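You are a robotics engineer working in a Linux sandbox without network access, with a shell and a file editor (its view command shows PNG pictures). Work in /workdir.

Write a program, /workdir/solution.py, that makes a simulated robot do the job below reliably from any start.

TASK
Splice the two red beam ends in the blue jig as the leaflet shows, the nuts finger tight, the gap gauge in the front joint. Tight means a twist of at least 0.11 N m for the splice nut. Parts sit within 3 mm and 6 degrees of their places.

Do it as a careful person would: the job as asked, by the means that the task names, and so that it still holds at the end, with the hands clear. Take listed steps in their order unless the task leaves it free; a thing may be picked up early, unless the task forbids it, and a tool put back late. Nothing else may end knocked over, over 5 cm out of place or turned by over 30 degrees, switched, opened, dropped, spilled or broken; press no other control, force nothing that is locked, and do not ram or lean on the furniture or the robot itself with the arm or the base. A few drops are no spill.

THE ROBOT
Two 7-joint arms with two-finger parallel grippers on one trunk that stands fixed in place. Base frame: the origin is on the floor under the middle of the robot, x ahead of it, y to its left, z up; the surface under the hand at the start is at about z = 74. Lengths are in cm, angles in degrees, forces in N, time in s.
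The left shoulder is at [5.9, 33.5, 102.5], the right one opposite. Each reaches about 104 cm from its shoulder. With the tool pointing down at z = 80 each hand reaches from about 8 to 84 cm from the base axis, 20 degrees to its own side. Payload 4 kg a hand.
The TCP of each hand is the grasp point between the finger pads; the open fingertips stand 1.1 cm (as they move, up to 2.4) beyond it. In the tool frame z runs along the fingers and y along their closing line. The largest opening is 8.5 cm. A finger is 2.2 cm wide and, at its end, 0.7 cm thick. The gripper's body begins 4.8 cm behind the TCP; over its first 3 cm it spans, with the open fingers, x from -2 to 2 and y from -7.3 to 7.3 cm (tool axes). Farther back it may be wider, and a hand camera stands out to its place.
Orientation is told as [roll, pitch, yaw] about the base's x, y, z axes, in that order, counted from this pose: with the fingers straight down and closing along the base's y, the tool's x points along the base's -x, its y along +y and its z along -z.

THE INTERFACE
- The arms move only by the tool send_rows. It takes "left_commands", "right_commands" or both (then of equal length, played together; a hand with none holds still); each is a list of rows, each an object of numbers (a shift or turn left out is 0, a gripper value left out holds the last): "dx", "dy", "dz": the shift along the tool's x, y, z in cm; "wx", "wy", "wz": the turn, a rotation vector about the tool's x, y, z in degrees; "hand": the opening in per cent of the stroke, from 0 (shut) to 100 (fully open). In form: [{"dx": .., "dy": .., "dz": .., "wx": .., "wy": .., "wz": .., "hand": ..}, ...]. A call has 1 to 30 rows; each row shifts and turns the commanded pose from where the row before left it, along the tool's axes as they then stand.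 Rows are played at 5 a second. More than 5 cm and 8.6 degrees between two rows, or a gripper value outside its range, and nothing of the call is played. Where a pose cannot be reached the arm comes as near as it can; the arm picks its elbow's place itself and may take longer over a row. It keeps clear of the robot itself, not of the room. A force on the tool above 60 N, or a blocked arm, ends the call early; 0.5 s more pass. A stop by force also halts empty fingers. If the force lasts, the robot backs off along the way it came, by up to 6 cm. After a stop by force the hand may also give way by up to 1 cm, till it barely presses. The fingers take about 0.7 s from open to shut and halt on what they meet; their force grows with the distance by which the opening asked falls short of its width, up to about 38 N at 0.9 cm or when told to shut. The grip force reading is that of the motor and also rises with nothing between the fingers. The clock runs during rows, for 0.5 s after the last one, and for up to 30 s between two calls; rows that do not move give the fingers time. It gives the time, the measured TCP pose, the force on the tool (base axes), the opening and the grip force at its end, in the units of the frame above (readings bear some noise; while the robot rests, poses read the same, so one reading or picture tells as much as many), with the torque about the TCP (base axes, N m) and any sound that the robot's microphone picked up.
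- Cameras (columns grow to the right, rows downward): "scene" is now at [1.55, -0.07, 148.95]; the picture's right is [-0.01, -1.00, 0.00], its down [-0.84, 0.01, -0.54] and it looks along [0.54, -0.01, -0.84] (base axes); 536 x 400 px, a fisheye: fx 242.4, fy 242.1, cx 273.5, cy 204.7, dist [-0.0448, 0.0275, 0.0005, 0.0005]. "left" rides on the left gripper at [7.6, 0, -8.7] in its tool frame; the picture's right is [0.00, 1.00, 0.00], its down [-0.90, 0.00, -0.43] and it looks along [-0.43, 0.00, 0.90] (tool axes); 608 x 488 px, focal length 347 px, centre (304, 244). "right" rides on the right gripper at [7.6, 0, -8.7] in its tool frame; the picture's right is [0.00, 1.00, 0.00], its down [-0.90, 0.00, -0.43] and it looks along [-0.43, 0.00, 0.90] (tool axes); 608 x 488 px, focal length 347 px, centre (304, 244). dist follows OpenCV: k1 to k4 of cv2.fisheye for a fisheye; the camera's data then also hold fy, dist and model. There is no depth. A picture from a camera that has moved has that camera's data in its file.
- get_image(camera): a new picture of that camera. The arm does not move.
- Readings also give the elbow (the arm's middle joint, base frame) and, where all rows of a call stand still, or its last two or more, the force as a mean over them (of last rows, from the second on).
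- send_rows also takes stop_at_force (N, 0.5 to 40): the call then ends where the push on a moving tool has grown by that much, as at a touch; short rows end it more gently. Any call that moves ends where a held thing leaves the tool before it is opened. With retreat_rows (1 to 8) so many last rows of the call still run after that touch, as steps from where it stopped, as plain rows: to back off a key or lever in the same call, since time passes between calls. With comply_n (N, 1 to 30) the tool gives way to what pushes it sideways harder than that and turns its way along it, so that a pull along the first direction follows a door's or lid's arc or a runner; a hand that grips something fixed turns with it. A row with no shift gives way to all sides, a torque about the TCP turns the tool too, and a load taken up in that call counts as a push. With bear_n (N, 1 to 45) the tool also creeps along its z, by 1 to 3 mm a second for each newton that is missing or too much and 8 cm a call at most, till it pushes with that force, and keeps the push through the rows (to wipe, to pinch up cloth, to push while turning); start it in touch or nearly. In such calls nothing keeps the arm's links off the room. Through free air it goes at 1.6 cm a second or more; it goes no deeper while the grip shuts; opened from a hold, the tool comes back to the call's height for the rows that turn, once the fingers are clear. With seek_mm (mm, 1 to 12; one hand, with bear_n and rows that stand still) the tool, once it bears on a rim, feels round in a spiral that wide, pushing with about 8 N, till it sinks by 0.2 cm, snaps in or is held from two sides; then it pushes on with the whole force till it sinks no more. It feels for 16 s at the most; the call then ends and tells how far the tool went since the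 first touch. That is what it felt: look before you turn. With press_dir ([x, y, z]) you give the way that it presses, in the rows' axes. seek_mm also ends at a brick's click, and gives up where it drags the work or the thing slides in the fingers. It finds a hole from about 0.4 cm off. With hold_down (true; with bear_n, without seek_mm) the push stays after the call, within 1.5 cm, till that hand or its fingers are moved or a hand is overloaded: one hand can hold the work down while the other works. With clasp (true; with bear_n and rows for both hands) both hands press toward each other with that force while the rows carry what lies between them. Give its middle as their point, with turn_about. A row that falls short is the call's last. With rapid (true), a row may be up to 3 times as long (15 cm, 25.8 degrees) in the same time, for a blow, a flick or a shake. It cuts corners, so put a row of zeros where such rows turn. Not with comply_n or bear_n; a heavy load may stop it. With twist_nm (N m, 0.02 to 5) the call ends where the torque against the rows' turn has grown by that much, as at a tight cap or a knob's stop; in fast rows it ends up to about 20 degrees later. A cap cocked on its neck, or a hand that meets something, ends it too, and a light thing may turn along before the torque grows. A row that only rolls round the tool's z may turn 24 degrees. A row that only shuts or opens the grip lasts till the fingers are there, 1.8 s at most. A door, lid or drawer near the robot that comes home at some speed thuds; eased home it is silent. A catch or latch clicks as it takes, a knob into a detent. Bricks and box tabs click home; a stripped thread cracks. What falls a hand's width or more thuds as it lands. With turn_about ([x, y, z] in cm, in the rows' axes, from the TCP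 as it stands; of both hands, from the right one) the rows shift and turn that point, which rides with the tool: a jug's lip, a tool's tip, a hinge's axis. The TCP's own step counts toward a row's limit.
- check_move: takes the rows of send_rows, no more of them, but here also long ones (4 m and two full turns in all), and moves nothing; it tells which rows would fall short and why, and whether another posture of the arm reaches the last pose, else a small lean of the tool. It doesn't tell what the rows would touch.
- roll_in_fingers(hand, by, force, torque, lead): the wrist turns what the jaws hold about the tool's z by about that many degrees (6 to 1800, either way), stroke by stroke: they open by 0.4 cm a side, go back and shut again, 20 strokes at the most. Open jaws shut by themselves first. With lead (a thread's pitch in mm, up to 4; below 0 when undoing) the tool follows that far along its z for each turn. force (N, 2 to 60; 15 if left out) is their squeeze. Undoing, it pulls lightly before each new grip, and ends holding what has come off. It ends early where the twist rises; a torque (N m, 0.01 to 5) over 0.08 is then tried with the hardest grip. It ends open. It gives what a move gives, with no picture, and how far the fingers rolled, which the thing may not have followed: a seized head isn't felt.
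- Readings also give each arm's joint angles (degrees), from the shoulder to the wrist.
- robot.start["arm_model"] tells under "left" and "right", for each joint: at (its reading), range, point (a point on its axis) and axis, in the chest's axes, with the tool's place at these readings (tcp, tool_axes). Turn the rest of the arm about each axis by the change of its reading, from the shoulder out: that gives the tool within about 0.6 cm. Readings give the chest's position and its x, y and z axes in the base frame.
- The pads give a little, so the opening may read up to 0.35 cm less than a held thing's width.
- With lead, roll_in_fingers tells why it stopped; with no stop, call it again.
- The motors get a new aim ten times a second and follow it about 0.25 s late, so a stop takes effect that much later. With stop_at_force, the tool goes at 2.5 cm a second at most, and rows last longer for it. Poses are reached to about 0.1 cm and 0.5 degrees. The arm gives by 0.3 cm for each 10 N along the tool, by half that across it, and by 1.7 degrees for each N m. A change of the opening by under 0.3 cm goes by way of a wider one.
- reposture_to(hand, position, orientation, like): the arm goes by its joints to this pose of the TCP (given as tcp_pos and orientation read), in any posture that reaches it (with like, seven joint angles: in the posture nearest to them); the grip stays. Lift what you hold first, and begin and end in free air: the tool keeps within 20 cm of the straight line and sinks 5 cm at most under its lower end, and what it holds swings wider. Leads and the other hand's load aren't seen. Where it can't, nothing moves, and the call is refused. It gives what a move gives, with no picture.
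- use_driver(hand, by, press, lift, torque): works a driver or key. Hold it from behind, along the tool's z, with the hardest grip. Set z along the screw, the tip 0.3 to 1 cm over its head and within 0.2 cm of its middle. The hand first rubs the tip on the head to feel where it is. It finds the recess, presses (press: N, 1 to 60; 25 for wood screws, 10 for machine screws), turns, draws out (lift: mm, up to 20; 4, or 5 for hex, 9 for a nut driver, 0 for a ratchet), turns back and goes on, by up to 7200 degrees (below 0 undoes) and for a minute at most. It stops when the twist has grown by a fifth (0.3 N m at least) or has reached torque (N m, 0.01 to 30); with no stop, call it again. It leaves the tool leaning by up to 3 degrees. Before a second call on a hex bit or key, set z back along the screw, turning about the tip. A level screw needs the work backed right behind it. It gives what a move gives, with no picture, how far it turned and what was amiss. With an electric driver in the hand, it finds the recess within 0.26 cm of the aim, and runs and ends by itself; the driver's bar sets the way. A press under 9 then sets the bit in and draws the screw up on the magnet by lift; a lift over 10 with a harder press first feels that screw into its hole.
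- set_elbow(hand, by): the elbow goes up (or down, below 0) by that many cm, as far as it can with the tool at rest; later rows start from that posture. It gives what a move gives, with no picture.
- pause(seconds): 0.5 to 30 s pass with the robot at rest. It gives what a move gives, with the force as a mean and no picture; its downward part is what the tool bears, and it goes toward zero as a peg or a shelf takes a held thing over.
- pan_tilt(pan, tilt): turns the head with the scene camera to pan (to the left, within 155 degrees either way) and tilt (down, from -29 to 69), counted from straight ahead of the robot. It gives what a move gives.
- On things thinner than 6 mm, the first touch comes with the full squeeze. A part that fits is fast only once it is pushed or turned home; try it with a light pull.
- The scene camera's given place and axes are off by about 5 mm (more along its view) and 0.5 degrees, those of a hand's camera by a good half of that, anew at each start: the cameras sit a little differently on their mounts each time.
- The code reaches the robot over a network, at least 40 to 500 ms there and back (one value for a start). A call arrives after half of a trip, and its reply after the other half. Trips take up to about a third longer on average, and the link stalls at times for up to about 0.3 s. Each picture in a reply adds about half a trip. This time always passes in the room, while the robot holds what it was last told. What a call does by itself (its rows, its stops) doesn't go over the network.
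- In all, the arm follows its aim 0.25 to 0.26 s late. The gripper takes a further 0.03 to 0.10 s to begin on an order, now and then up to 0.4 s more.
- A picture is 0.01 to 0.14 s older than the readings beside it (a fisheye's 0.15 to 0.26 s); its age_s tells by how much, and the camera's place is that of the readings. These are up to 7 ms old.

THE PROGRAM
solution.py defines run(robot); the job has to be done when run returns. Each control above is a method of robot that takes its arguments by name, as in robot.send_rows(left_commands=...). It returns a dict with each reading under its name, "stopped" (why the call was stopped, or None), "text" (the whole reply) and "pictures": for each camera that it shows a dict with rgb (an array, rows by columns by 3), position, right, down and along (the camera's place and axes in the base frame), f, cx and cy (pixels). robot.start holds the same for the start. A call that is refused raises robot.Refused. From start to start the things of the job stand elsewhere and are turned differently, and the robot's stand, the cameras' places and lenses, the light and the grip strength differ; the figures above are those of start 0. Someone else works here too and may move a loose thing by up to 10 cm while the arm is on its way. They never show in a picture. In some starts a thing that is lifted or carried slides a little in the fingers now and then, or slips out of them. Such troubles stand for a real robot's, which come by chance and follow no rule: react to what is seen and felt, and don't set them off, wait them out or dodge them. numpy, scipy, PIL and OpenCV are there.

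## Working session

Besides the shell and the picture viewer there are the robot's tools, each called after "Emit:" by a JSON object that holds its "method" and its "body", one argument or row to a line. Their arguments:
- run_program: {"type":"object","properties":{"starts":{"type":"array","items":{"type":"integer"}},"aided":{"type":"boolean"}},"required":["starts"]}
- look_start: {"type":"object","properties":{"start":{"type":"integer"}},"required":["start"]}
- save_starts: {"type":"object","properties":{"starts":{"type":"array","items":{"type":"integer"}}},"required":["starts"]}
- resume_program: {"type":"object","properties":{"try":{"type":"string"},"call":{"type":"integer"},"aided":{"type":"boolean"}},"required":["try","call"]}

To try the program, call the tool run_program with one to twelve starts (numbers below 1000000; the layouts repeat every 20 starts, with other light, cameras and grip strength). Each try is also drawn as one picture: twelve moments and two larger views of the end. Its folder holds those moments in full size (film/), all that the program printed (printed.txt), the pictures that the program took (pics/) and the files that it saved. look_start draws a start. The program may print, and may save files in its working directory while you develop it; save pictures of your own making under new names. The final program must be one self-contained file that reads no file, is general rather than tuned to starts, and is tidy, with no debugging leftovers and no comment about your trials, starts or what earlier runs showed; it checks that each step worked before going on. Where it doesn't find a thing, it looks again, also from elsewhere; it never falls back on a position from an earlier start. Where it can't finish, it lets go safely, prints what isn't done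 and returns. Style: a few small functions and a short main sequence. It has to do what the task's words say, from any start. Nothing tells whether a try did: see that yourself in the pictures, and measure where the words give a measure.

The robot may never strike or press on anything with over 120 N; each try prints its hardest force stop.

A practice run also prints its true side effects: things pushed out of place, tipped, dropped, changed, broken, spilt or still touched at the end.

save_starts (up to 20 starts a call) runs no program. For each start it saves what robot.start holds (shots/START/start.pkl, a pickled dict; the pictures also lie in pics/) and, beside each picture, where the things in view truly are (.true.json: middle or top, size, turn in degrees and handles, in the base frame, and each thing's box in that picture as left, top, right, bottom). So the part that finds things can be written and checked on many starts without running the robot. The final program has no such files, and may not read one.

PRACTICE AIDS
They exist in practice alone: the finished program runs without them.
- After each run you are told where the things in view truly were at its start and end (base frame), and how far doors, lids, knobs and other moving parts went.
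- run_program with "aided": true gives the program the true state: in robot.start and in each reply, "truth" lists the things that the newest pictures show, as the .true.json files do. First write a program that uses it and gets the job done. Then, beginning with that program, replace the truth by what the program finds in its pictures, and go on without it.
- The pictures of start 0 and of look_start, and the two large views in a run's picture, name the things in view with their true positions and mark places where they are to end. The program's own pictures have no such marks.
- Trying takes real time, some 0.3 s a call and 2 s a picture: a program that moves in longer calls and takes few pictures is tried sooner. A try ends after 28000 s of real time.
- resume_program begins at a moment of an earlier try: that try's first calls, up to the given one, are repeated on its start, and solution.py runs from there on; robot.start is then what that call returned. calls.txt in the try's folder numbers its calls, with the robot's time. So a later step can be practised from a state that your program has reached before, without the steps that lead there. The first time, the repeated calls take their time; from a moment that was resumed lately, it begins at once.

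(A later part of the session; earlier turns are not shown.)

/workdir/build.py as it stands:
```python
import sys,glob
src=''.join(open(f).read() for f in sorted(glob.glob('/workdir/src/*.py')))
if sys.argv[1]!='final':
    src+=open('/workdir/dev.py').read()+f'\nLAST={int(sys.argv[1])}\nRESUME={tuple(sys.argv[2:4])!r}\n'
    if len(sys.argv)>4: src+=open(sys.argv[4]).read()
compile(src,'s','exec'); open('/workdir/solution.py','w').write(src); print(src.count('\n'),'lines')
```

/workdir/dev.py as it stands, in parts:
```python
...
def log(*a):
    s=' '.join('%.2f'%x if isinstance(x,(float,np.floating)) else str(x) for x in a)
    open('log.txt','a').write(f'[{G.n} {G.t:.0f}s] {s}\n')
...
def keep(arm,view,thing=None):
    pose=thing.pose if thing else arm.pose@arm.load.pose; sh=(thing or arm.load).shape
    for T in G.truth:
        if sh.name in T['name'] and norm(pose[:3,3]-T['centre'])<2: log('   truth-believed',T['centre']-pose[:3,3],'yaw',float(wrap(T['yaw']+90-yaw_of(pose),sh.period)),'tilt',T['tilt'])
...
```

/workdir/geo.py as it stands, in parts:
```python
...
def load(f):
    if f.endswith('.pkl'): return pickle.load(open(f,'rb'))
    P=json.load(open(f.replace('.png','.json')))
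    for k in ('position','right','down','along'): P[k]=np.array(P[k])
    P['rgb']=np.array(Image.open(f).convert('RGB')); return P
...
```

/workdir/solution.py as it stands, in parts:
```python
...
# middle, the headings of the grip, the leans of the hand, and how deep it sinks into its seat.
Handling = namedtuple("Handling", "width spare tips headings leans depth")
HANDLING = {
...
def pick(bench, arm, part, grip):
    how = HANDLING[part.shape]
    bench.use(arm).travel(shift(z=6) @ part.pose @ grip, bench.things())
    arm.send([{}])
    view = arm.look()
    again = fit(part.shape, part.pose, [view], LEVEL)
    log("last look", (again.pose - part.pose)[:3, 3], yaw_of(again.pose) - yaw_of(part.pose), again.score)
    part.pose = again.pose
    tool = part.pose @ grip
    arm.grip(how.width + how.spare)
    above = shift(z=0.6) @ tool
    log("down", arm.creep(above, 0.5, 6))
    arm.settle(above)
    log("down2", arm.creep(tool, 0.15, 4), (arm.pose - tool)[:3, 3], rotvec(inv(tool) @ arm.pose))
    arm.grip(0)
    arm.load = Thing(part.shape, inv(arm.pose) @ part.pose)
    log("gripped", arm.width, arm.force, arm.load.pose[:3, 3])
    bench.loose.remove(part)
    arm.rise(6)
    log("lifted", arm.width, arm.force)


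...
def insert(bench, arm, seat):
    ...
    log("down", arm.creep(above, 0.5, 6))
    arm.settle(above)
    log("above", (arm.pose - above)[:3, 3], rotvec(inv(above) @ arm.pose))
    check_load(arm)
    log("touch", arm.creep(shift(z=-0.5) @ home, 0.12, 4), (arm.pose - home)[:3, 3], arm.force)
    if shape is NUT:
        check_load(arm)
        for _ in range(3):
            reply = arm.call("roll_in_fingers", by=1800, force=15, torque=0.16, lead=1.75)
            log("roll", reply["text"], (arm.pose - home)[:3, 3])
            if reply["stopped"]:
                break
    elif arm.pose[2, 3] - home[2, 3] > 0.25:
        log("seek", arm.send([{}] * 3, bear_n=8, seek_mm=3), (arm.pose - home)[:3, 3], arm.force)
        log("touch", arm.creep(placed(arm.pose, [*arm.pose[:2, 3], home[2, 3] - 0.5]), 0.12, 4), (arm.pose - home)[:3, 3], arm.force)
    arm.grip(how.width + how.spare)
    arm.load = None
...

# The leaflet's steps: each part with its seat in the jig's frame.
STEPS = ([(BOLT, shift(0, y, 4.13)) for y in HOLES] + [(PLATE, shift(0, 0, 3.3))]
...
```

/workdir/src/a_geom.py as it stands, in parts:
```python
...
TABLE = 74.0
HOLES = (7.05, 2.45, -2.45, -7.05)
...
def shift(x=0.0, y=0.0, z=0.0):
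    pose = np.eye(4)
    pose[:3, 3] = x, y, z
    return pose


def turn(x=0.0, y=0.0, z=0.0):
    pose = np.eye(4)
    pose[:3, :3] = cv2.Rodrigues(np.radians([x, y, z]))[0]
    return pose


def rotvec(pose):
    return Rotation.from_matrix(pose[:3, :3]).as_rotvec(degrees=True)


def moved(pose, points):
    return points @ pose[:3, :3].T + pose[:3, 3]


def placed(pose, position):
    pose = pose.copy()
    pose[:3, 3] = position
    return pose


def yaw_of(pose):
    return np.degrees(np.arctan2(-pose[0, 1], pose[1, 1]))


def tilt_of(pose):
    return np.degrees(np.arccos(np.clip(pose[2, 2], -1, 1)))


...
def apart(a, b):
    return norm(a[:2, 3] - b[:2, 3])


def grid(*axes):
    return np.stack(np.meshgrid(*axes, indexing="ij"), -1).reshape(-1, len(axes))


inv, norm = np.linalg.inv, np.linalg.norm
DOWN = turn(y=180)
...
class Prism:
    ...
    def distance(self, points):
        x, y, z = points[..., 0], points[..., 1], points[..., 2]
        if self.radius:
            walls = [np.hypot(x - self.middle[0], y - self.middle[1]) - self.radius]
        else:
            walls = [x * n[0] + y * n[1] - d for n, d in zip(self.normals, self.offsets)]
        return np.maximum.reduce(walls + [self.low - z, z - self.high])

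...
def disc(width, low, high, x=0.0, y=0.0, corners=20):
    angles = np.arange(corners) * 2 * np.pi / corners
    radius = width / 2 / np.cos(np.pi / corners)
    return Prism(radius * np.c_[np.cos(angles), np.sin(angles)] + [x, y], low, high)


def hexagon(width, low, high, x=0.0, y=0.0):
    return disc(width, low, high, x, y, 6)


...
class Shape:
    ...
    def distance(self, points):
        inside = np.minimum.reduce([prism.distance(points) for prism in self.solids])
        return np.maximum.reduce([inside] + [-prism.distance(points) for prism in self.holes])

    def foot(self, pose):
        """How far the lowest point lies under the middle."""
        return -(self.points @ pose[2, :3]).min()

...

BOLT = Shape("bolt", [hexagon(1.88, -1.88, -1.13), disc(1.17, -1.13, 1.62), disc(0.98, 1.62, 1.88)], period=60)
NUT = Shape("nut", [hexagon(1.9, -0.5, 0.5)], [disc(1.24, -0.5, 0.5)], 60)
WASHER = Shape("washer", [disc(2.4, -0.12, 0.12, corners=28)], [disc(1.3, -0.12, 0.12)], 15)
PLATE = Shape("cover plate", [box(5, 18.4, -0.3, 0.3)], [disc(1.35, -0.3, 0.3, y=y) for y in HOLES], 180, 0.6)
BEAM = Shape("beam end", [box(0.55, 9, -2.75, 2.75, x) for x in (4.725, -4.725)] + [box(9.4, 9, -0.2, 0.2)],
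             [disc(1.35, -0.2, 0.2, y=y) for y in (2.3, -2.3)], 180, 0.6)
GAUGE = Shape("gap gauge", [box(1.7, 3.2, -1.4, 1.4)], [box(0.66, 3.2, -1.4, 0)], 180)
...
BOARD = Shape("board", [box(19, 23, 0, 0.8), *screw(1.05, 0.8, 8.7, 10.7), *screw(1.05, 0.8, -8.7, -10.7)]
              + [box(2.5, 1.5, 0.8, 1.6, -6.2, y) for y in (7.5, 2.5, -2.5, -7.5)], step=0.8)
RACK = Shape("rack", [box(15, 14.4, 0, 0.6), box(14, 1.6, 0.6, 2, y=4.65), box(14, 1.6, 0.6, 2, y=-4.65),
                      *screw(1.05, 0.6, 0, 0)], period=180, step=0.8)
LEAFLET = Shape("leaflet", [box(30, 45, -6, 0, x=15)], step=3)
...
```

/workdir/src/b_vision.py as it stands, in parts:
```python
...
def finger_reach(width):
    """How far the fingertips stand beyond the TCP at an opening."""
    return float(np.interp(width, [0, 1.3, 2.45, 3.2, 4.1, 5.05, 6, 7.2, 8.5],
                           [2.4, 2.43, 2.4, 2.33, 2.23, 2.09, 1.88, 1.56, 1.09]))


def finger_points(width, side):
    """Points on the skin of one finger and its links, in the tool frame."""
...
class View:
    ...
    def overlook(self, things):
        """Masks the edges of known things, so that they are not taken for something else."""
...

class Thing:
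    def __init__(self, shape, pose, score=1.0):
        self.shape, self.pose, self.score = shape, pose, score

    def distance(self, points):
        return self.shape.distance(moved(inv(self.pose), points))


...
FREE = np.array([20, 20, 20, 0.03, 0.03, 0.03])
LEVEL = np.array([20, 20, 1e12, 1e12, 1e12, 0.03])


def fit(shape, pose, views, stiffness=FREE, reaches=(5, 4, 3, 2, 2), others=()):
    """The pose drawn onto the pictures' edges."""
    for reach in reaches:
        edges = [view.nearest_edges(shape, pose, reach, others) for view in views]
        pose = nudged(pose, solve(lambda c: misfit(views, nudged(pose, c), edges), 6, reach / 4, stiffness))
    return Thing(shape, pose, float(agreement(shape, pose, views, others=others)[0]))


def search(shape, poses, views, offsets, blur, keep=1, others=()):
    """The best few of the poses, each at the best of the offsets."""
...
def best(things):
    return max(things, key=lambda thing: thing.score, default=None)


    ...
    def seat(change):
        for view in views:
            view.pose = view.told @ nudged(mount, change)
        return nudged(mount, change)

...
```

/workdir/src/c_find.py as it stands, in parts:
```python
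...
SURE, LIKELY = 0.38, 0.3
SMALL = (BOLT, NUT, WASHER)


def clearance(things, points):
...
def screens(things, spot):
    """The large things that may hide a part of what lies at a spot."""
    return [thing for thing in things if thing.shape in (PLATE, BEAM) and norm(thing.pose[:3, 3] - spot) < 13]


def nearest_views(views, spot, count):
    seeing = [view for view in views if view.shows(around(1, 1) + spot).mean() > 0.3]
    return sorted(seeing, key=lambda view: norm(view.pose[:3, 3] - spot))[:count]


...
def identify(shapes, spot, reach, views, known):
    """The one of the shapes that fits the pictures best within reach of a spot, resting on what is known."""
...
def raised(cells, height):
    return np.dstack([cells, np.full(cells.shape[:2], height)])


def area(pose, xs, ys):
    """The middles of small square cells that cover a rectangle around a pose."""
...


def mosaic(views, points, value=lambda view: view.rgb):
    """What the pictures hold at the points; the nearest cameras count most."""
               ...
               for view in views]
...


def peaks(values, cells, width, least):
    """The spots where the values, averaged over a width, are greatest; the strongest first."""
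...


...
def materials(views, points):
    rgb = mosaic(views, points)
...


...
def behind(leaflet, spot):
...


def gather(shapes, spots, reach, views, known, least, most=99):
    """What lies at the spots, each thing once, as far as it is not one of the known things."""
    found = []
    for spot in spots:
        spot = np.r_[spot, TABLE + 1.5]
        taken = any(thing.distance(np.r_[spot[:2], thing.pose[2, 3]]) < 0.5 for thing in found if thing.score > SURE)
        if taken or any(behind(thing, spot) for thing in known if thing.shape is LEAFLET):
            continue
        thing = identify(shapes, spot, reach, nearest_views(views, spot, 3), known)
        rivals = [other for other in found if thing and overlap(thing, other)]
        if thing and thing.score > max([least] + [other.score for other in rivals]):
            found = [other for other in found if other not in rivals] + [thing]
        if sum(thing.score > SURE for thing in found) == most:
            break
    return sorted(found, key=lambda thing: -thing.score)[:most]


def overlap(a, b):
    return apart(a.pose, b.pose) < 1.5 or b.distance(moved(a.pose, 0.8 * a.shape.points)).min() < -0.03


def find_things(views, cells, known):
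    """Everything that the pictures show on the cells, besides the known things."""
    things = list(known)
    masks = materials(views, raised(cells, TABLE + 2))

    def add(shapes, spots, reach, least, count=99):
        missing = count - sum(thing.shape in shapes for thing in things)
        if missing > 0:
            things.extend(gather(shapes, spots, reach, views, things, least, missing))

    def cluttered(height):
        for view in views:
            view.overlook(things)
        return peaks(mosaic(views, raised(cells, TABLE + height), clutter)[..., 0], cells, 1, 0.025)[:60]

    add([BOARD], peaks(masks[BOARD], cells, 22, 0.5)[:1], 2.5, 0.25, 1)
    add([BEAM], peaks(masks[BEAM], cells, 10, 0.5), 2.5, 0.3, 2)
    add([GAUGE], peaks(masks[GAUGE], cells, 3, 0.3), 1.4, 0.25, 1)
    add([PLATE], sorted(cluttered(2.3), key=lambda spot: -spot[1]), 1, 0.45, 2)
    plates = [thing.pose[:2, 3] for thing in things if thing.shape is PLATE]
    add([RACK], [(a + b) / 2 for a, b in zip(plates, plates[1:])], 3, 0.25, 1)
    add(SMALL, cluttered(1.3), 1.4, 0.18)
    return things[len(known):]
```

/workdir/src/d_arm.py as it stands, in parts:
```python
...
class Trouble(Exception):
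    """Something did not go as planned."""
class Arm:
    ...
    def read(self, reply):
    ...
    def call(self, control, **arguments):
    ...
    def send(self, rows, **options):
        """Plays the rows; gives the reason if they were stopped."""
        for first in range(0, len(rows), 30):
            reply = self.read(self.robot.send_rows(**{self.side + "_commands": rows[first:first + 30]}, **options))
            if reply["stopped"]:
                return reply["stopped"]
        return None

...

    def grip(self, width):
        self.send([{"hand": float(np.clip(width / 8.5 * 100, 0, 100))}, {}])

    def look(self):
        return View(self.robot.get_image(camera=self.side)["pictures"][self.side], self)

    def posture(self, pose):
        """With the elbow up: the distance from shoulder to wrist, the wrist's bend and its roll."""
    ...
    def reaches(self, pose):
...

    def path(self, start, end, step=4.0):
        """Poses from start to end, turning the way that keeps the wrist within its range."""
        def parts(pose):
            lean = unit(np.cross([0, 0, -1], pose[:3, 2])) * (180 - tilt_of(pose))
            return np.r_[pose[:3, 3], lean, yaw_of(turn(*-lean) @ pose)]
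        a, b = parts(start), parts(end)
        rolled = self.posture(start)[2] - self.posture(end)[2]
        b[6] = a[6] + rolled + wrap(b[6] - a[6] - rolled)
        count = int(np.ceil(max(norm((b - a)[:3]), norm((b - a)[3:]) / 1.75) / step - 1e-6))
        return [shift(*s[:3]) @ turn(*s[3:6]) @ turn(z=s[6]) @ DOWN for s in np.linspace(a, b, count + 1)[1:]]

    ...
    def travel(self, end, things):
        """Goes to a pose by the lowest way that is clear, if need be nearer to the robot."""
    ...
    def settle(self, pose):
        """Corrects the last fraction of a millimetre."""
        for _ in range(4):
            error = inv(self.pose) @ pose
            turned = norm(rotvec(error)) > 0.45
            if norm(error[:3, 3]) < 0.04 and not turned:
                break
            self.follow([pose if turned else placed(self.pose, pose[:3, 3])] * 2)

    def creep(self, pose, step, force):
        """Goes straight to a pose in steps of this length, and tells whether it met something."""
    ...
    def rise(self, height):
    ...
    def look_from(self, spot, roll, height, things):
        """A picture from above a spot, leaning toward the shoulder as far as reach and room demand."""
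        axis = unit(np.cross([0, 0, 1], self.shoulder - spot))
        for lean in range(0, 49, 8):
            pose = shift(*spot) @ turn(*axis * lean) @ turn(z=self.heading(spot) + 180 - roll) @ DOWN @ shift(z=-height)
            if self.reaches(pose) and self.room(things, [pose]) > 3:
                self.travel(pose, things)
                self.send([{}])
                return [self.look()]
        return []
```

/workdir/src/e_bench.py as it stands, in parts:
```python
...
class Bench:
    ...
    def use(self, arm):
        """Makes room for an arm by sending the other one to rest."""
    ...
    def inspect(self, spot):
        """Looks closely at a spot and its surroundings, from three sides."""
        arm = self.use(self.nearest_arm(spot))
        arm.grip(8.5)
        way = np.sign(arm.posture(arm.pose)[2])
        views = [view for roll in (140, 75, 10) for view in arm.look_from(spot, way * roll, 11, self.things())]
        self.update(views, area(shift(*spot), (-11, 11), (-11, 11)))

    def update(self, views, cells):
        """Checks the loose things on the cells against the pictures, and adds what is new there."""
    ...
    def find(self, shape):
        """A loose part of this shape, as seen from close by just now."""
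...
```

View /workdir/tmp/a.png

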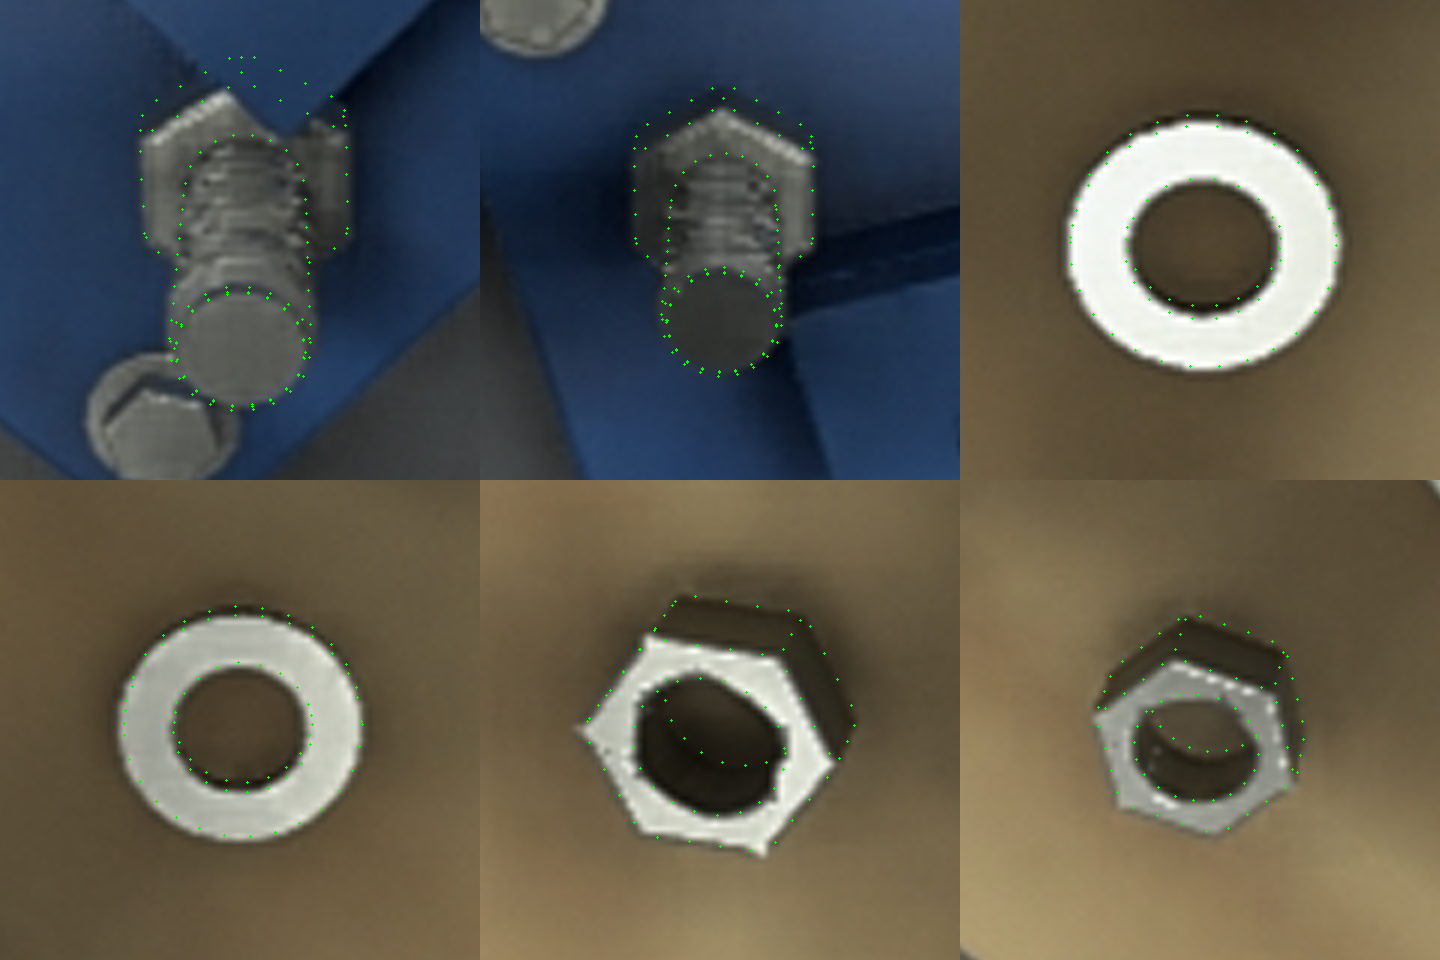

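```bash
cd /workdir && python - <<'E'
p='/workdir/src/a_geom.py'; s=open(p).read()
s=s.replace('disc(1.17, -1.13, 1.62), disc(0.98, 1.62, 1.88)]','disc(1.08, -1.13, 1.88)]').replace('[hexagon(1.9, -0.5, 0.5)], [disc(1.24,','[hexagon(1.88, -0.5, 0.5)], [disc(1.26,').replace('[disc(1.3, -0.12, 0.12)]','[disc(1.35, -0.12, 0.12)]')
open(p,'w').write(s)
p='/workdir/src/c_find.py'; s=open(p).read()
a=s.index('def gather(')
s=s[:a]+'''def overlap(a, b):
    return (norm(a.pose[:3, 3] - b.pose[:3, 3]) < 1.3 and max(a.shape.size, b.shape.size) < 3
            or b.distance(moved(a.pose, 0.8 * a.shape.points)).min() < -0.03)


def gather(shapes, spots, reach, views, known, least, most):
    """What lies at the spots, each thing once; the search ends when there are enough sure ones."""
    found = []
    for spot in spots:
        spot = np.r_[spot, TABLE + 1.5]
        taken = any(thing.distance(np.r_[spot[:2], thing.pose[2, 3]]) < 0.7
                    for thing in found + known if SURE < thing.score < 1)
        if taken or any(behind(thing, spot) for thing in known if thing.shape is LEAFLET):
            continue
        thing = identify(shapes, spot, reach, nearest_views(views, spot, 3), known)
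        rivals = [other for other in found + known if thing and other.score < 1 and overlap(thing, other)]
        if thing and thing.score > max([least] + [1 if other in known else other.score for other in rivals]):
            found = [other for other in found if other not in rivals] + [thing]
        if sum(thing.score > SURE + 0.1 for thing in found) >= most:
            break
    return sorted(found, key=lambda thing: -thing.score)


def find_things(views, cells, known):
    """The things that are still missing from the known ones, as far as the pictures show them on the cells."""
    things = list(known)
    masks = materials(views, raised(cells, TABLE + 2))

    def missing(shape):
        return max(0, COUNTS[shape] - sum(thing.shape is shape and thing.score > SURE for thing in things))

    def cluttered(height):
        for view in views:
            view.overlook(things)
        return peaks(mosaic(views, raised(cells, TABLE + height), clutter)[..., 0], cells, 1.6, 0.09)

    def between_plates():
        plates = [thing.pose[:2, 3] for thing in things if thing.shape is PLATE]
        return [(a + b) / 2 for a, b in zip(plates, plates[1:])]

    for shape, spots, reach, least in ((BOARD, lambda: peaks(masks[BOARD], cells, 22, 0.5)[:1], 2.5, 0.25),
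                                       (BEAM, lambda: peaks(masks[BEAM], cells, 10, 0.4), 2.5, SURE),
                                       (GAUGE, lambda: peaks(masks[GAUGE], cells, 3, 0.3), 1.4, LIKELY),
                                       (PLATE, lambda: sorted(cluttered(2.3), key=lambda spot: -spot[1]), 1, 0.45),
                                       (RACK, between_plates, 3, 0.25)):
        if missing(shape):
            found = gather([shape], spots(), reach, views, things, least, missing(shape))[:missing(shape)]
            things += [Thing(shape, thing.pose) if shape in (BOARD, RACK) else thing for thing in found]
    for least in (SURE, 0.2):
        shapes = [shape for shape in SMALL if missing(shape)]
        if shapes:
            things += gather(shapes, cluttered(1.3), 1.4, views, things, least, sum(map(missing, shapes)))
    return things[len(known):]
'''
s=s.replace('SMALL = (BOLT, NUT, WASHER)\n','SMALL = (BOLT, NUT, WASHER)\nCOUNTS = {BOLT: 4, NUT: 4, WASHER: 4, PLATE: 2, BEAM: 2, GAUGE: 1, BOARD: 1, RACK: 1}\n')
open(p,'w').write(s)
p='/workdir/src/b_vision.py'; s=open(p).read()
s=s.replace('''class Thing:
''','''class Thing:
    """A shape at a pose. The score is the share of its edges that were seen, or 1 if it stays where it is."""

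''')
open(p,'w').write(s)
p='/workdir/src/d_arm.py'; s=open(p).read()
s=s.replace('''            if reply["stopped"]:
                return reply["stopped"]
''','''            if self.load and (self.width < 0.25 or "left the tool" in (reply["stopped"] or "")):
                lost, self.load = self.load, None
                raise Trouble(f"the {lost.shape.name} slipped out of the fingers")
            if reply["stopped"]:
                return reply["stopped"]
''')
s=s.replace('''        for _ in range(4):
            error = inv(self.pose) @ pose
            turned = norm(rotvec(error)) > 0.45
            if norm(error[:3, 3]) < 0.04 and not turned:''','''        for _ in range(4):
            turned = norm(rotvec(inv(self.pose) @ pose)) > 0.45
            if apart(self.pose, pose) < 0.05 and not turned:''')
open(p,'w').write(s)
p='/workdir/src/e_bench.py'; s=open(p).read()
s=s.replace('''        self.update(views, area(shift(*spot), (-11, 11), (-11, 11)))''','''        self.update(views, area(shift(*spot), (max(-12, self.jig[0, 3] - 22.5 - spot[0]), 12), (-12, 12)))''')
open(p,'w').write(s)
E
cat > src/f_task.py <<'E'


# ---------------------------------------------------------------- planning a grip

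# For each part: its width between the pads, how much wider the jaws open, the fingertips' height over its
# middle, the headings of the grip, the leans of the hand, and how deep it sinks into its seat.
Handling = namedtuple("Handling", "width spare tips headings leans depth")
HANDLING = {
    BOLT: Handling(1.2, 1.4, -0.75, range(0, 360, 15), [0], 0.65),
    PLATE: Handling(5.0, 0.9, -0.25, [90, 270], [0, 8, -8, 14, -14], 3.0),
    BEAM: Handling(0.6, 1.6, 0.45, [90, 270], [0, 8, -8, 16, -16, 24, -24], 2.4),
    WASHER: Handling(2.4, 0.7, -0.1, range(0, 360, 15), [0], 1.4),
    NUT: Handling(1.9, 0.9, -0.25, range(0, 360, 60), [0], 1.15),
    GAUGE: Handling(1.7, 1.2, -0.3, [90, 270], [0, 10, -10], 1.4),
}
Plan = namedtuple("Plan", "cost arm grip goal")


def square_grips(shape):
    """The ways to hold a part for fitting it: poses of the tool in the part's frame, each with its cost."""
    how = HANDLING[shape]
    return [(abs(lean), shift(x, 0, how.tips + 1.1 * abs(np.sin(np.radians(lean)))) @ turn(z=heading) @ turn(y=lean)
             @ DOWN @ shift(z=-finger_reach(how.width)))
            for lean in how.leans for heading in how.headings for x in ([4.725, -4.725] if shape is BEAM else [0])]


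def slanted_grips(part):
    """The ways to get hold of a small part that lies askew or is hard to reach."""
    upright, grips = tilt_of(part.pose) < 1, []
    spot = moved(part.pose, np.array([0, 0, 0.5 if part.shape is BOLT else 0]))
    across = np.degrees(np.arctan2(part.pose[1, 2], part.pose[0, 2]))
    headings = yaw_of(part.pose) + np.array(HANDLING[part.shape].headings) if upright else (across, across + 180)
    for heading, lean, aside, deep in grid(headings, range(-60, 61, 12), [0] if upright else [-0.7, 0, 0.7], [0.6, 0.35, 0.15]):
        tool = (shift(*spot) @ turn(z=heading) @ turn(y=lean) @ DOWN
                @ shift(aside, 0, deep - finger_reach(HANDLING[part.shape].width)))
        grip = inv(part.pose) @ tool
        slant = 180 - tilt_of(grip)
        corners = moved(grip, finger_points(1.2, 1)[:15])
        if slant < 63 and (part.shape is not BOLT or corners[:, 2].min() > -0.95):
            grips.append((max(abs(lean), slant) / 4 + 25 * (0.6 - deep) + 3 * abs(aside), grip))
    return grips


def choose(bench, part, grips, goals):
    """The arm, the grip and the one of the goals that leave the most room at the least cost."""
    how, things, plans = HANDLING[part.shape], bench.things(but=part), []
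    for arm in bench.arms:
        for cost, grip in grips:
            tool = part.pose @ grip
            if arm.reaches(tool) and arm.reaches(shift(z=5) @ tool):
                room = arm.room(things, [shift(z=z) @ tool for z in (0.25, 2, 4)], how.width + how.spare)
                cost += 3 * (arm is not bench.arm) - 60 * min(room, 0.4) - 3 * min(room, 1.5) + arm.strain(tool)
                plans += [Plan(cost, arm, grip, None)] * int(room > 0.12)
    for plan in sorted(plans, key=lambda plan: plan.cost):
        for goal in goals(plan.arm, plan.grip):
            if plan.arm.reaches(goal @ plan.grip) and plan.arm.reaches(shift(z=5) @ goal @ plan.grip):
                return plan._replace(goal=goal)
    return None


def plan_fitting(bench, part, seat):
    """How one arm can take a part straight to its seat, if it can."""
    def goals(arm, grip):
        return sorted((seat @ turn(z=angle) for angle in range(0, 360, part.shape.period)),
                      key=lambda goal: arm.strain(goal @ grip))
    lies_well = tilt_of(part.pose) < (1 if part.shape in SMALL else 45)
    return choose(bench, part, square_grips(part.shape), goals) if lies_well else None


def free_places(bench, arm, part, grip):
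    """Upright poses for a part on the bare table in front of the jig, where both arms can get at it."""
    things, how = bench.things(but=part), HANDLING[part.shape]
    spots = [shift(*bench.jig[:3, 3]) @ shift(x, y, part.shape.foot(turn())) for x, y in grid([-11, -13.5, -16], range(-12, 13, 3))]
    spots.sort(key=lambda spot: -min([6] + [thing.distance(spot[:3, 3]) for thing in things]) + abs(spot[1, 3]) / 30)
    for spot in spots[:4]:
        for goal in sorted((spot @ turn(z=angle) for angle in range(0, 360, 20)), key=lambda goal: arm.strain(goal @ grip)):
            if arm.reaches(goal @ grip) and arm.room(things, [shift(z=1) @ goal @ grip], how.width + how.spare) > 0.3:
                yield goal


def plan_moving(bench, part):
    """How a part can be stood upright in a better place."""
    grips = square_grips(part.shape) if tilt_of(part.pose) < 1 or part.shape is not NUT else []
    grips += slanted_grips(part) if part.shape.size < 3 else []
    return choose(bench, part, grips, lambda arm, grip: free_places(bench, arm, part, grip))


# ---------------------------------------------------------------- handling parts

def pick(bench, arm, part, grip):
    """Takes a part with a grip, after a last look from right above it."""
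    how = HANDLING[part.shape]
    bench.use(arm).grip(8.5)
    arm.travel(shift(z=5) @ part.pose @ grip, bench.things())
    seen = fit(part.shape, part.pose, [arm.look()], LEVEL, others=screens(bench.things(but=part), part.pose[:3, 3]))
    log("last look", (seen.pose - part.pose)[:3, 3], yaw_of(seen.pose) - yaw_of(part.pose), seen.score)
    if seen.score < 0.5 * part.score or apart(seen.pose, part.pose) > 0.4:
        raise Trouble(f"the {part.shape.name} is no longer there")
    arm.grip(how.width + how.spare)
    tool = seen.pose @ grip
    if arm.creep(shift(z=0.6) @ tool, 0.5, 5):
        raise Trouble(f"the fingers met something above the {part.shape.name}")
    arm.settle(shift(z=0.6) @ tool)
    met = arm.creep(shift(z=-0.4 if part.shape is WASHER else 0) @ tool, 0.12, 3.5)
    log("down", met, (arm.pose - tool)[:3, 3], rotvec(inv(tool) @ arm.pose))
    arm.grip(0)
    log("gripped", arm.width, arm.force)
    if not -0.3 < arm.width - how.width < 0.4:
        raise Trouble(f"the fingers missed the {part.shape.name}")
    arm.load = Thing(part.shape, shift(y=-(inv(arm.pose) @ tool)[1, 3]) @ inv(arm.pose) @ seen.pose)
    bench.loose.remove(part)
    arm.rise(5)


def check_load(arm):
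    """Looks whether the load has slid in the fingers, and takes note of where it is now."""
    view, shape, held = arm.look(), arm.load.shape, arm.load.pose
    keep(arm, view)
    view.pose = inv(arm.pose) @ view.pose
    kept = fit(shape, held, [view], PINCHED * (20 if shape.size < 3 else 1), (3, 2, 2))
    swung = [shift(z=2) @ turn(y=angle) @ shift(z=-2) @ held for angle in range(-24, 25, 4)]
    offsets = grid(np.arange(-1.5, 1.55, 0.1), [0], np.arange(-0.3, 1.55, 0.1))
    slid = best(fit(shape, pose, [view], PINCHED, (3, 2, 2)) for pose in search(shape, swung, [view], offsets, 1.3, 3))
    log("in hand", arm.width, "kept", (kept.pose - held)[:3, 3], rotvec(kept.pose @ inv(held)), kept.score,
        "slid", (slid.pose - held)[:3, 3], rotvec(slid.pose @ inv(held)), slid.score)
    arm.load.pose = slid.pose if slid.score > max(kept.score + 0.1, 0.25) else kept.pose


def release(arm):
    how, arm.load = HANDLING[arm.load.shape], None
    arm.grip(how.width + how.spare)
    arm.rise(5)


def set_down(bench, arm, goal):
    """Stands the load on the table."""
    shape, tool = arm.load.shape, goal @ inv(arm.load.pose)
    arm.travel(shift(z=5) @ tool, bench.things())
    check_load(arm)
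    tool = goal @ inv(arm.load.pose)
    if not arm.creep(shift(z=1.5) @ tool, 0.5, 5):
        arm.creep(shift(z=-1) @ tool, 0.12, 3)
    log("set down", (arm.pose - tool)[:3, 3])
    release(arm)
    bench.loose.append(Thing(shape, goal, 0.9))


def insert(bench, arm, seat):
    """Lowers the load into its seat, and feels for the way in if it lands on a rim."""
    shape = arm.load.shape
    how = HANDLING[shape]
    arm.travel(shift(z=how.depth + 2.5) @ seat @ inv(arm.load.pose), bench.things())
    for attempt in range(3):
        check_load(arm)
        home = seat @ inv(arm.load.pose)
        above = shift(z=how.depth + 0.35) @ home
        if not arm.creep(above, 0.4, 5):
            arm.settle(above)
            arm.creep(shift(z=-0.5) @ home, 0.12, 4)
        log("touch", (arm.pose - home)[:3, 3], rotvec(inv(home) @ arm.pose), arm.force)
        slack = {WASHER: 0.7, NUT: 1.1}.get(shape, 0.3)
        if arm.pose[2, 3] - home[2, 3] > slack and attempt:
            arm.send([{}] * 3, bear_n=8, seek_mm=3)
            log("seek", (arm.pose - home)[:3, 3], arm.force)
            arm.creep(placed(arm.pose, [*arm.pose[:2, 3], home[2, 3] - 0.5]), 0.12, 4)
            log("touch", (arm.pose - home)[:3, 3], arm.force)
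        if arm.pose[2, 3] - home[2, 3] < slack:
            return
        arm.rise(above[2, 3] + 1 - arm.pose[2, 3])
    raise Trouble(f"the {shape.name} does not go into its place")


def tighten(arm, seat):
    home, arm.load = seat @ inv(arm.load.pose), None
    for _ in range(4):
        reply = arm.call("roll_in_fingers", by=1800, force=15, torque=0.16, lead=1.75)
        log("roll", reply["text"].split("\n")[-3:], (arm.pose - home)[:3, 3])
        if reply["stopped"]:
            break
    arm.rise(5)


def confirm(bench, arm, shape, seat):
    """Looks whether the part sits in its seat."""
    arm.grip(8.5)
    way = np.sign(arm.posture(arm.pose)[2])
    views = [arm.look()] + arm.look_from(seat[:3, 3], arm.posture(arm.pose)[2] - 70 * way, 9, bench.things())
    seen = fit(shape, seat, views, others=[thing for thing in bench.fixed if apart(thing.pose, seat) < 10])
    log("placed", (seen.pose - seat)[:3, 3], rotvec(seen.pose @ inv(seat)), seen.score)
    keep(arm, views[-1], Thing(shape, seat))
    bench.fixed.append(Thing(shape, seat))


def let_go(bench, arm):
    """Frees a hand after a mishap: what it holds is stood on the table, and it rises clear."""
    if arm.load:
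        arm.rise(4)
        goal = next(free_places(bench, arm, arm.load, inv(arm.load.pose)), None)
        set_down(bench, arm, goal)
    else:
        arm.grip(min(arm.width + 1, 8.5))
        arm.rise(max(0, TABLE + 13 - arm.pose[2, 3]))


def install(bench, shape, seat):
    """Brings one part of this shape into its seat."""
    for _ in range(8):
        try:
            part = bench.find(shape)
            fitting = plan_fitting(bench, part, bench.jig @ seat)
            plan = fitting or plan_moving(bench, part)
            log("FOUND", shape.name, part.pose[:3, 3], yaw_of(part.pose), tilt_of(part.pose), part.score,
                "fit" if fitting else "MOVE", plan and (plan.arm.side, round(plan.cost), round(180 - tilt_of(part.pose @ plan.grip)), round(180 - tilt_of(plan.grip))))
            if not plan:
                raise Trouble(f"there is no way to take hold of the {shape.name}")
            pick(bench, plan.arm, part, plan.grip)
            if not fitting:
                set_down(bench, plan.arm, plan.goal)
                continue
            insert(bench, plan.arm, plan.goal)
            tighten(plan.arm, plan.goal) if shape is NUT else release(plan.arm)
            return confirm(bench, plan.arm, shape, plan.goal)
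        except Trouble as trouble:
            log("TROUBLE", trouble, bench.arm.pose[:3, 3])
            let_go(bench, bench.arm)
            bench.inspect(np.r_[bench.arm.pose[:2, 3], TABLE + 2])
    raise Trouble("gave up")


# The leaflet's steps: each part with its seat in the jig's frame.
STEPS = ([(BOLT, shift(0, y, 4.13)) for y in HOLES] + [(PLATE, shift(0, 0, 3.3))]
         + [(BEAM, shift(0, y, 3.8)) for y in (-4.75, 4.75)] + [(PLATE, shift(0, 0, 4.3))]
         + [(WASHER, shift(0, y, 4.73)) for y in HOLES] + [(NUT, shift(0, y, 5.35)) for y in HOLES]
         + [(GAUGE, shift(-4.72, 0, 6.55))])
E
python - <<'E'
p='/workdir/src/d_arm.py'; s=open(p).read()
s=s.replace('''    def look(self):
''','''    def look(self):
        self.send([{}])
''').replace('''                self.send([{}])
                return [self.look()]''','''                return [self.look()]''')
s=s.replace('''    def grip(self, width):
        self.send([{"hand": float(np.clip(width / 8.5 * 100, 0, 100))}, {}])''','''    def grip(self, width):
        if abs(width - self.width) > 0.1:
            self.send([{"hand": float(np.clip(width / 8.5 * 100, 0, 100))}, {}])''')
s=s.replace('''    def path(self''','''    def strain(self, pose):
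        """Small where the wrist has little to roll, and the camera is on the robot's side."""
        roll = self.posture(pose)[2]
        return (abs(roll - self.posture(self.pose)[2]) + 1.5 * abs(abs(roll) - 100)) / 150

    def path(self''')
open(p,'w').write(s)
p='/workdir/src/b_vision.py'; s=open(p).read()
s=s.replace('''LEVEL = np.array([20, 20, 1e12, 1e12, 1e12, 0.03])
''','''LEVEL = np.array([20, 20, 1e12, 1e12, 1e12, 0.03])
PINCHED = np.array([100, 2e4, 100, 3, 0.1, 0.1])
''')
open(p,'w').write(s)
E
python build.py 17
```

```text
1140 lines
```

Emit:
{"method": "run_program", "body": {
  "starts": [0,2,4,17],
  "aided": true
}}

```text
start 0: the program ran to its end; ended at 1486 s after 799 calls; force stops 0; side effects: none; picture: runs/011_start0/film.png
truly, at the start (base frame, cm): splice bolt middle [56.4, -4.1, 76.9], turned 151.0 degrees; splice washer middle [55.8, -22.2, 74.9], turned -76.0 degrees; splice bolt middle [41.8, -22.8, 75.9], turned 109.0 degrees; splice washer middle [48.7, -26.0, 75.7], turned -90.0 degrees; splice bolt middle [74.1, -26.6, 75.9], turned 39.0 degrees; splice washer middle [55.2, -29.8, 74.9], turned -60.0 degrees; splice bolt middle [56.9, -9.9, 76.9], turned 75.0 degrees; splice washer middle [48.7, -36.0, 75.7], turned -90.0 degrees; cover plate middle [44.0, 27.0, 76.3], turned -90.0 degrees; beam end middle [71.0, 39.1, 76.7], turned -65.0 degrees; cover plate middle [53.0, 27.0, 76.3], turned -90.0 degrees; beam end middle [68.8, 21.5, 76.7], turned -113.0 degrees; gap gauge middle [43.9, -11.6, 75.4], turned -155.0 degrees; splice nut middle [54.7, -16.4, 75.0], turned 159.0 degrees; splice nut middle [60.1, -30.0, 75.3], turned -98.0 degrees; splice nut middle [59.7, -35.5, 75.3], turned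 -68.0 degrees
truly, at the end (base frame, cm): splice bolt middle [60.0, -2.5, 78.1], turned 90.0 degrees; splice bolt middle [60.0, 7.0, 78.1], turned 85.0 degrees; splice bolt middle [60.0, -7.1, 78.1], turned 89.0 degrees; splice bolt middle [60.0, 2.4, 78.1], turned -34.0 degrees; cover plate middle [60.0, -0.1, 77.3], turned -90.0 degrees; beam end middle [60.1, 4.7, 77.8], turned -90.0 degrees; cover plate middle [60.1, 0.0, 78.3], turned 90.0 degrees; beam end middle [59.9, -4.7, 77.8], turned 90.0 degrees; gap gauge middle [43.9, -11.6, 75.4], turned -155.0 degrees; splice nut middle [54.7, -16.4, 75.0], turned 159.0 degrees; splice nut middle [50.7, -41.3, 74.5], turned 162.0 degrees

start 2: the program ran to its end; ended at 2184 s after 912 calls; force stops 0; side effects: none; picture: runs/011_start2/film.png
truly, at the start (base frame, cm): splice bolt middle [44.7, -3.2, 75.9], turned -160.0 degrees; splice washer middle [48.7, -16.0, 75.7], turned -90.0 degrees; splice bolt middle [59.0, -25.0, 76.7], turned -169.0 degrees; splice washer middle [48.7, -21.0, 75.7], turned -90.0 degrees; splice bolt middle [70.5, -13.2, 75.9], turned -83.0 degrees; splice washer middle [48.7, -26.0, 75.7], turned -90.0 degrees; splice bolt middle [49.6, -39.1, 75.9], turned 18.0 degrees; splice washer middle [48.2, -31.0, 75.7], turned -88.0 degrees; cover plate middle [44.0, 32.0, 76.3], turned -90.0 degrees; beam end middle [68.7, 37.6, 76.7], turned -169.0 degrees; cover plate middle [53.0, 32.0, 76.3], turned -90.0 degrees; beam end middle [66.8, 24.9, 76.7], turned -90.0 degrees; gap gauge middle [50.2, 17.4, 75.4], turned 89.0 degrees; splice nut middle [60.5, -15.2, 75.3], turned -162.0 degrees; splice nut middle [56.0, -19.4, 75.3], turned -100.0 degrees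; splice nut middle [52.8, -23.6, 75.3], turned -61.0 degrees
truly, at the end (base frame, cm): splice bolt middle [60.0, -2.1, 78.1], turned -155.0 degrees; splice washer middle [60.0, 2.5, 78.7], turned 39.0 degrees; splice bolt middle [60.0, 2.5, 78.1], turned -154.0 degrees; splice washer middle [60.0, 7.5, 78.7], turned 41.0 degrees; splice bolt middle [60.0, 7.4, 78.1], turned -95.0 degrees; splice washer middle [60.1, 12.1, 78.7], turned 87.0 degrees; splice bolt middle [60.0, 12.0, 78.1], turned 85.0 degrees; splice washer middle [60.1, -2.0, 78.7], turned 30.0 degrees; beam end middle [59.9, 9.8, 77.8], turned -90.0 degrees; cover plate middle [60.0, 5.0, 78.3], turned 90.0 degrees; beam end middle [60.0, 0.3, 77.8], turned 90.0 degrees; gap gauge middle [55.3, 5.1, 80.5], turned 94.0 degrees; splice nut middle [60.0, 2.5, 79.3], turned -164.0 degrees; splice nut middle [60.0, 7.4, 79.3], turned -103.0 degrees; splice nut middle [60.0, -2.1, 79.3], turned -45.0 degrees; splice nut middle [60.0, 12.0, 79.3], turned 17.0 degrees

start 4: the program ran to its end; ended at 1148 s after 770 calls; force stops 0; side effects: none; picture: runs/011_start4/film.png
truly, at the start (base frame, cm): splice washer middle [38.7, -31.0, 75.7], turned -90.0 degrees; splice bolt middle [33.0, -13.6, 75.9], turned 46.0 degrees; splice washer middle [38.7, -36.0, 75.7], turned -90.0 degrees; splice bolt middle [38.7, -16.7, 74.8], turned 92.0 degrees; splice washer middle [44.3, -31.8, 74.9], turned -83.0 degrees; splice bolt middle [36.3, -22.8, 75.9], turned -72.0 degrees; splice washer middle [38.7, -46.1, 75.7], turned -93.0 degrees; cover plate middle [34.0, 17.0, 76.3], turned -90.0 degrees; beam end middle [49.6, 38.3, 76.7], turned 130.0 degrees; cover plate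 middle [43.0, 17.0, 76.3], turned -90.0 degrees; beam end middle [59.1, 10.9, 76.7], turned -87.0 degrees; gap gauge middle [50.6, 6.8, 75.4], turned -86.0 degrees; splice nut middle [48.3, -25.6, 74.5], turned 88.0 degrees; splice nut middle [50.5, -31.8, 75.3], turned 120.0 degrees; splice nut middle [46.6, -41.7, 75.3], turned -32.0 degrees; splice nut middle [43.2, -36.4, 75.3], turned -92.0 degrees
truly, at the end (base frame, cm): splice bolt middle [50.0, -3.0, 78.1], turned 150.0 degrees; splice bolt middle [50.0, -7.5, 78.1], turned 30.0 degrees; splice bolt middle [50.0, -17.0, 78.1], turned 92.0 degrees; splice washer middle [50.1, -12.4, 78.7], turned -60.0 degrees; splice bolt middle [50.0, -12.4, 78.1], turned -91.0 degrees; splice washer middle [50.0, -17.1, 78.7], turned 12.0 degrees; cover plate middle [50.0, -10.0, 77.3], turned -90.0 degrees; beam end middle [50.0, -5.3, 77.8], turned 90.0 degrees; cover plate middle [50.0, -10.0, 78.3], turned 90.0 degrees; beam end middle [50.0, -14.7, 77.8], turned 90.0 degrees; gap gauge middle [50.6, 6.8, 75.4], turned -86.0 degrees; splice nut middle [48.3, -25.6, 74.5], turned 88.0 degrees; splice nut middle [50.5, -31.8, 75.3], turned 120.0 degrees; splice nut middle [46.6, -41.7, 75.3], turned -32.0 degrees; splice nut middle [43.2, -36.4, 75.3], turned -92.0 degrees; leaflet middle [76.5, -19.9, 87.3], turned -99.0 degrees

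start 17: the program ran to its end; ended at 2300 s after 1066 calls; force stops 0; side effects: none; picture: runs/011_start17/film.png
truly, at the start (base frame, cm): splice bolt middle [76.2, -19.0, 75.9], turned 0.0 degrees; splice washer middle [43.7, -21.0, 75.7], turned -90.0 degrees; splice bolt middle [45.0, 6.7, 74.8], turned -93.0 degrees; splice washer middle [48.1, -22.3, 74.9], turned -89.0 degrees; splice bolt middle [66.2, -2.0, 75.9], turned -14.0 degrees; splice washer middle [45.6, -30.9, 75.4], turned -90.0 degrees; splice bolt middle [43.3, -43.7, 75.9], turned -152.0 degrees; splice washer middle [43.7, -36.0, 75.7], turned -90.0 degrees; cover plate middle [39.0, 27.0, 76.3], turned -90.0 degrees; beam end middle [67.8, 37.1, 76.7], turned -126.0 degrees; cover plate middle [48.0, 27.0, 76.3], turned -90.0 degrees; beam end middle [62.9, 21.9, 76.7], turned 157.0 degrees; gap gauge middle [35.1, -15.7, 75.4], turned -148.0 degrees; splice nut middle [51.5, -16.0, 75.0], turned 78.0 degrees; splice nut middle [52.1, -22.5, 75.3], turned -93.0 degrees; splice nut middle [51.3, -27.2, 75.3], turned -40.0 degrees
truly, at the end (base frame, cm): splice bolt middle [55.0, -2.5, 78.1], turned -96.0 degrees; splice bolt middle [55.0, -7.1, 78.1], turned -30.0 degrees; splice washer middle [54.9, -2.4, 78.7], turned 81.0 degrees; splice bolt middle [55.0, 2.4, 78.1], turned -35.0 degrees; splice washer middle [55.0, -7.0, 78.7], turned -24.0 degrees; splice bolt middle [55.0, 7.0, 78.1], turned -95.0 degrees; cover plate middle [55.0, 0.0, 77.3], turned -90.0 degrees; beam end middle [55.0, -4.8, 77.8], turned 90.0 degrees; cover plate middle [55.1, 0.0, 78.3], turned 90.0 degrees; beam end middle [55.0, 4.7, 77.8], turned 90.0 degrees; gap gauge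 middle [35.1, -15.7, 75.4], turned -148.0 degrees; splice nut middle [51.5, -16.0, 75.0], turned 78.0 degrees; splice nut middle [55.0, -2.5, 79.3], turned -163.0 degrees; leaflet middle [84.2, 7.6, 87.3], turned -89.0 degrees
```

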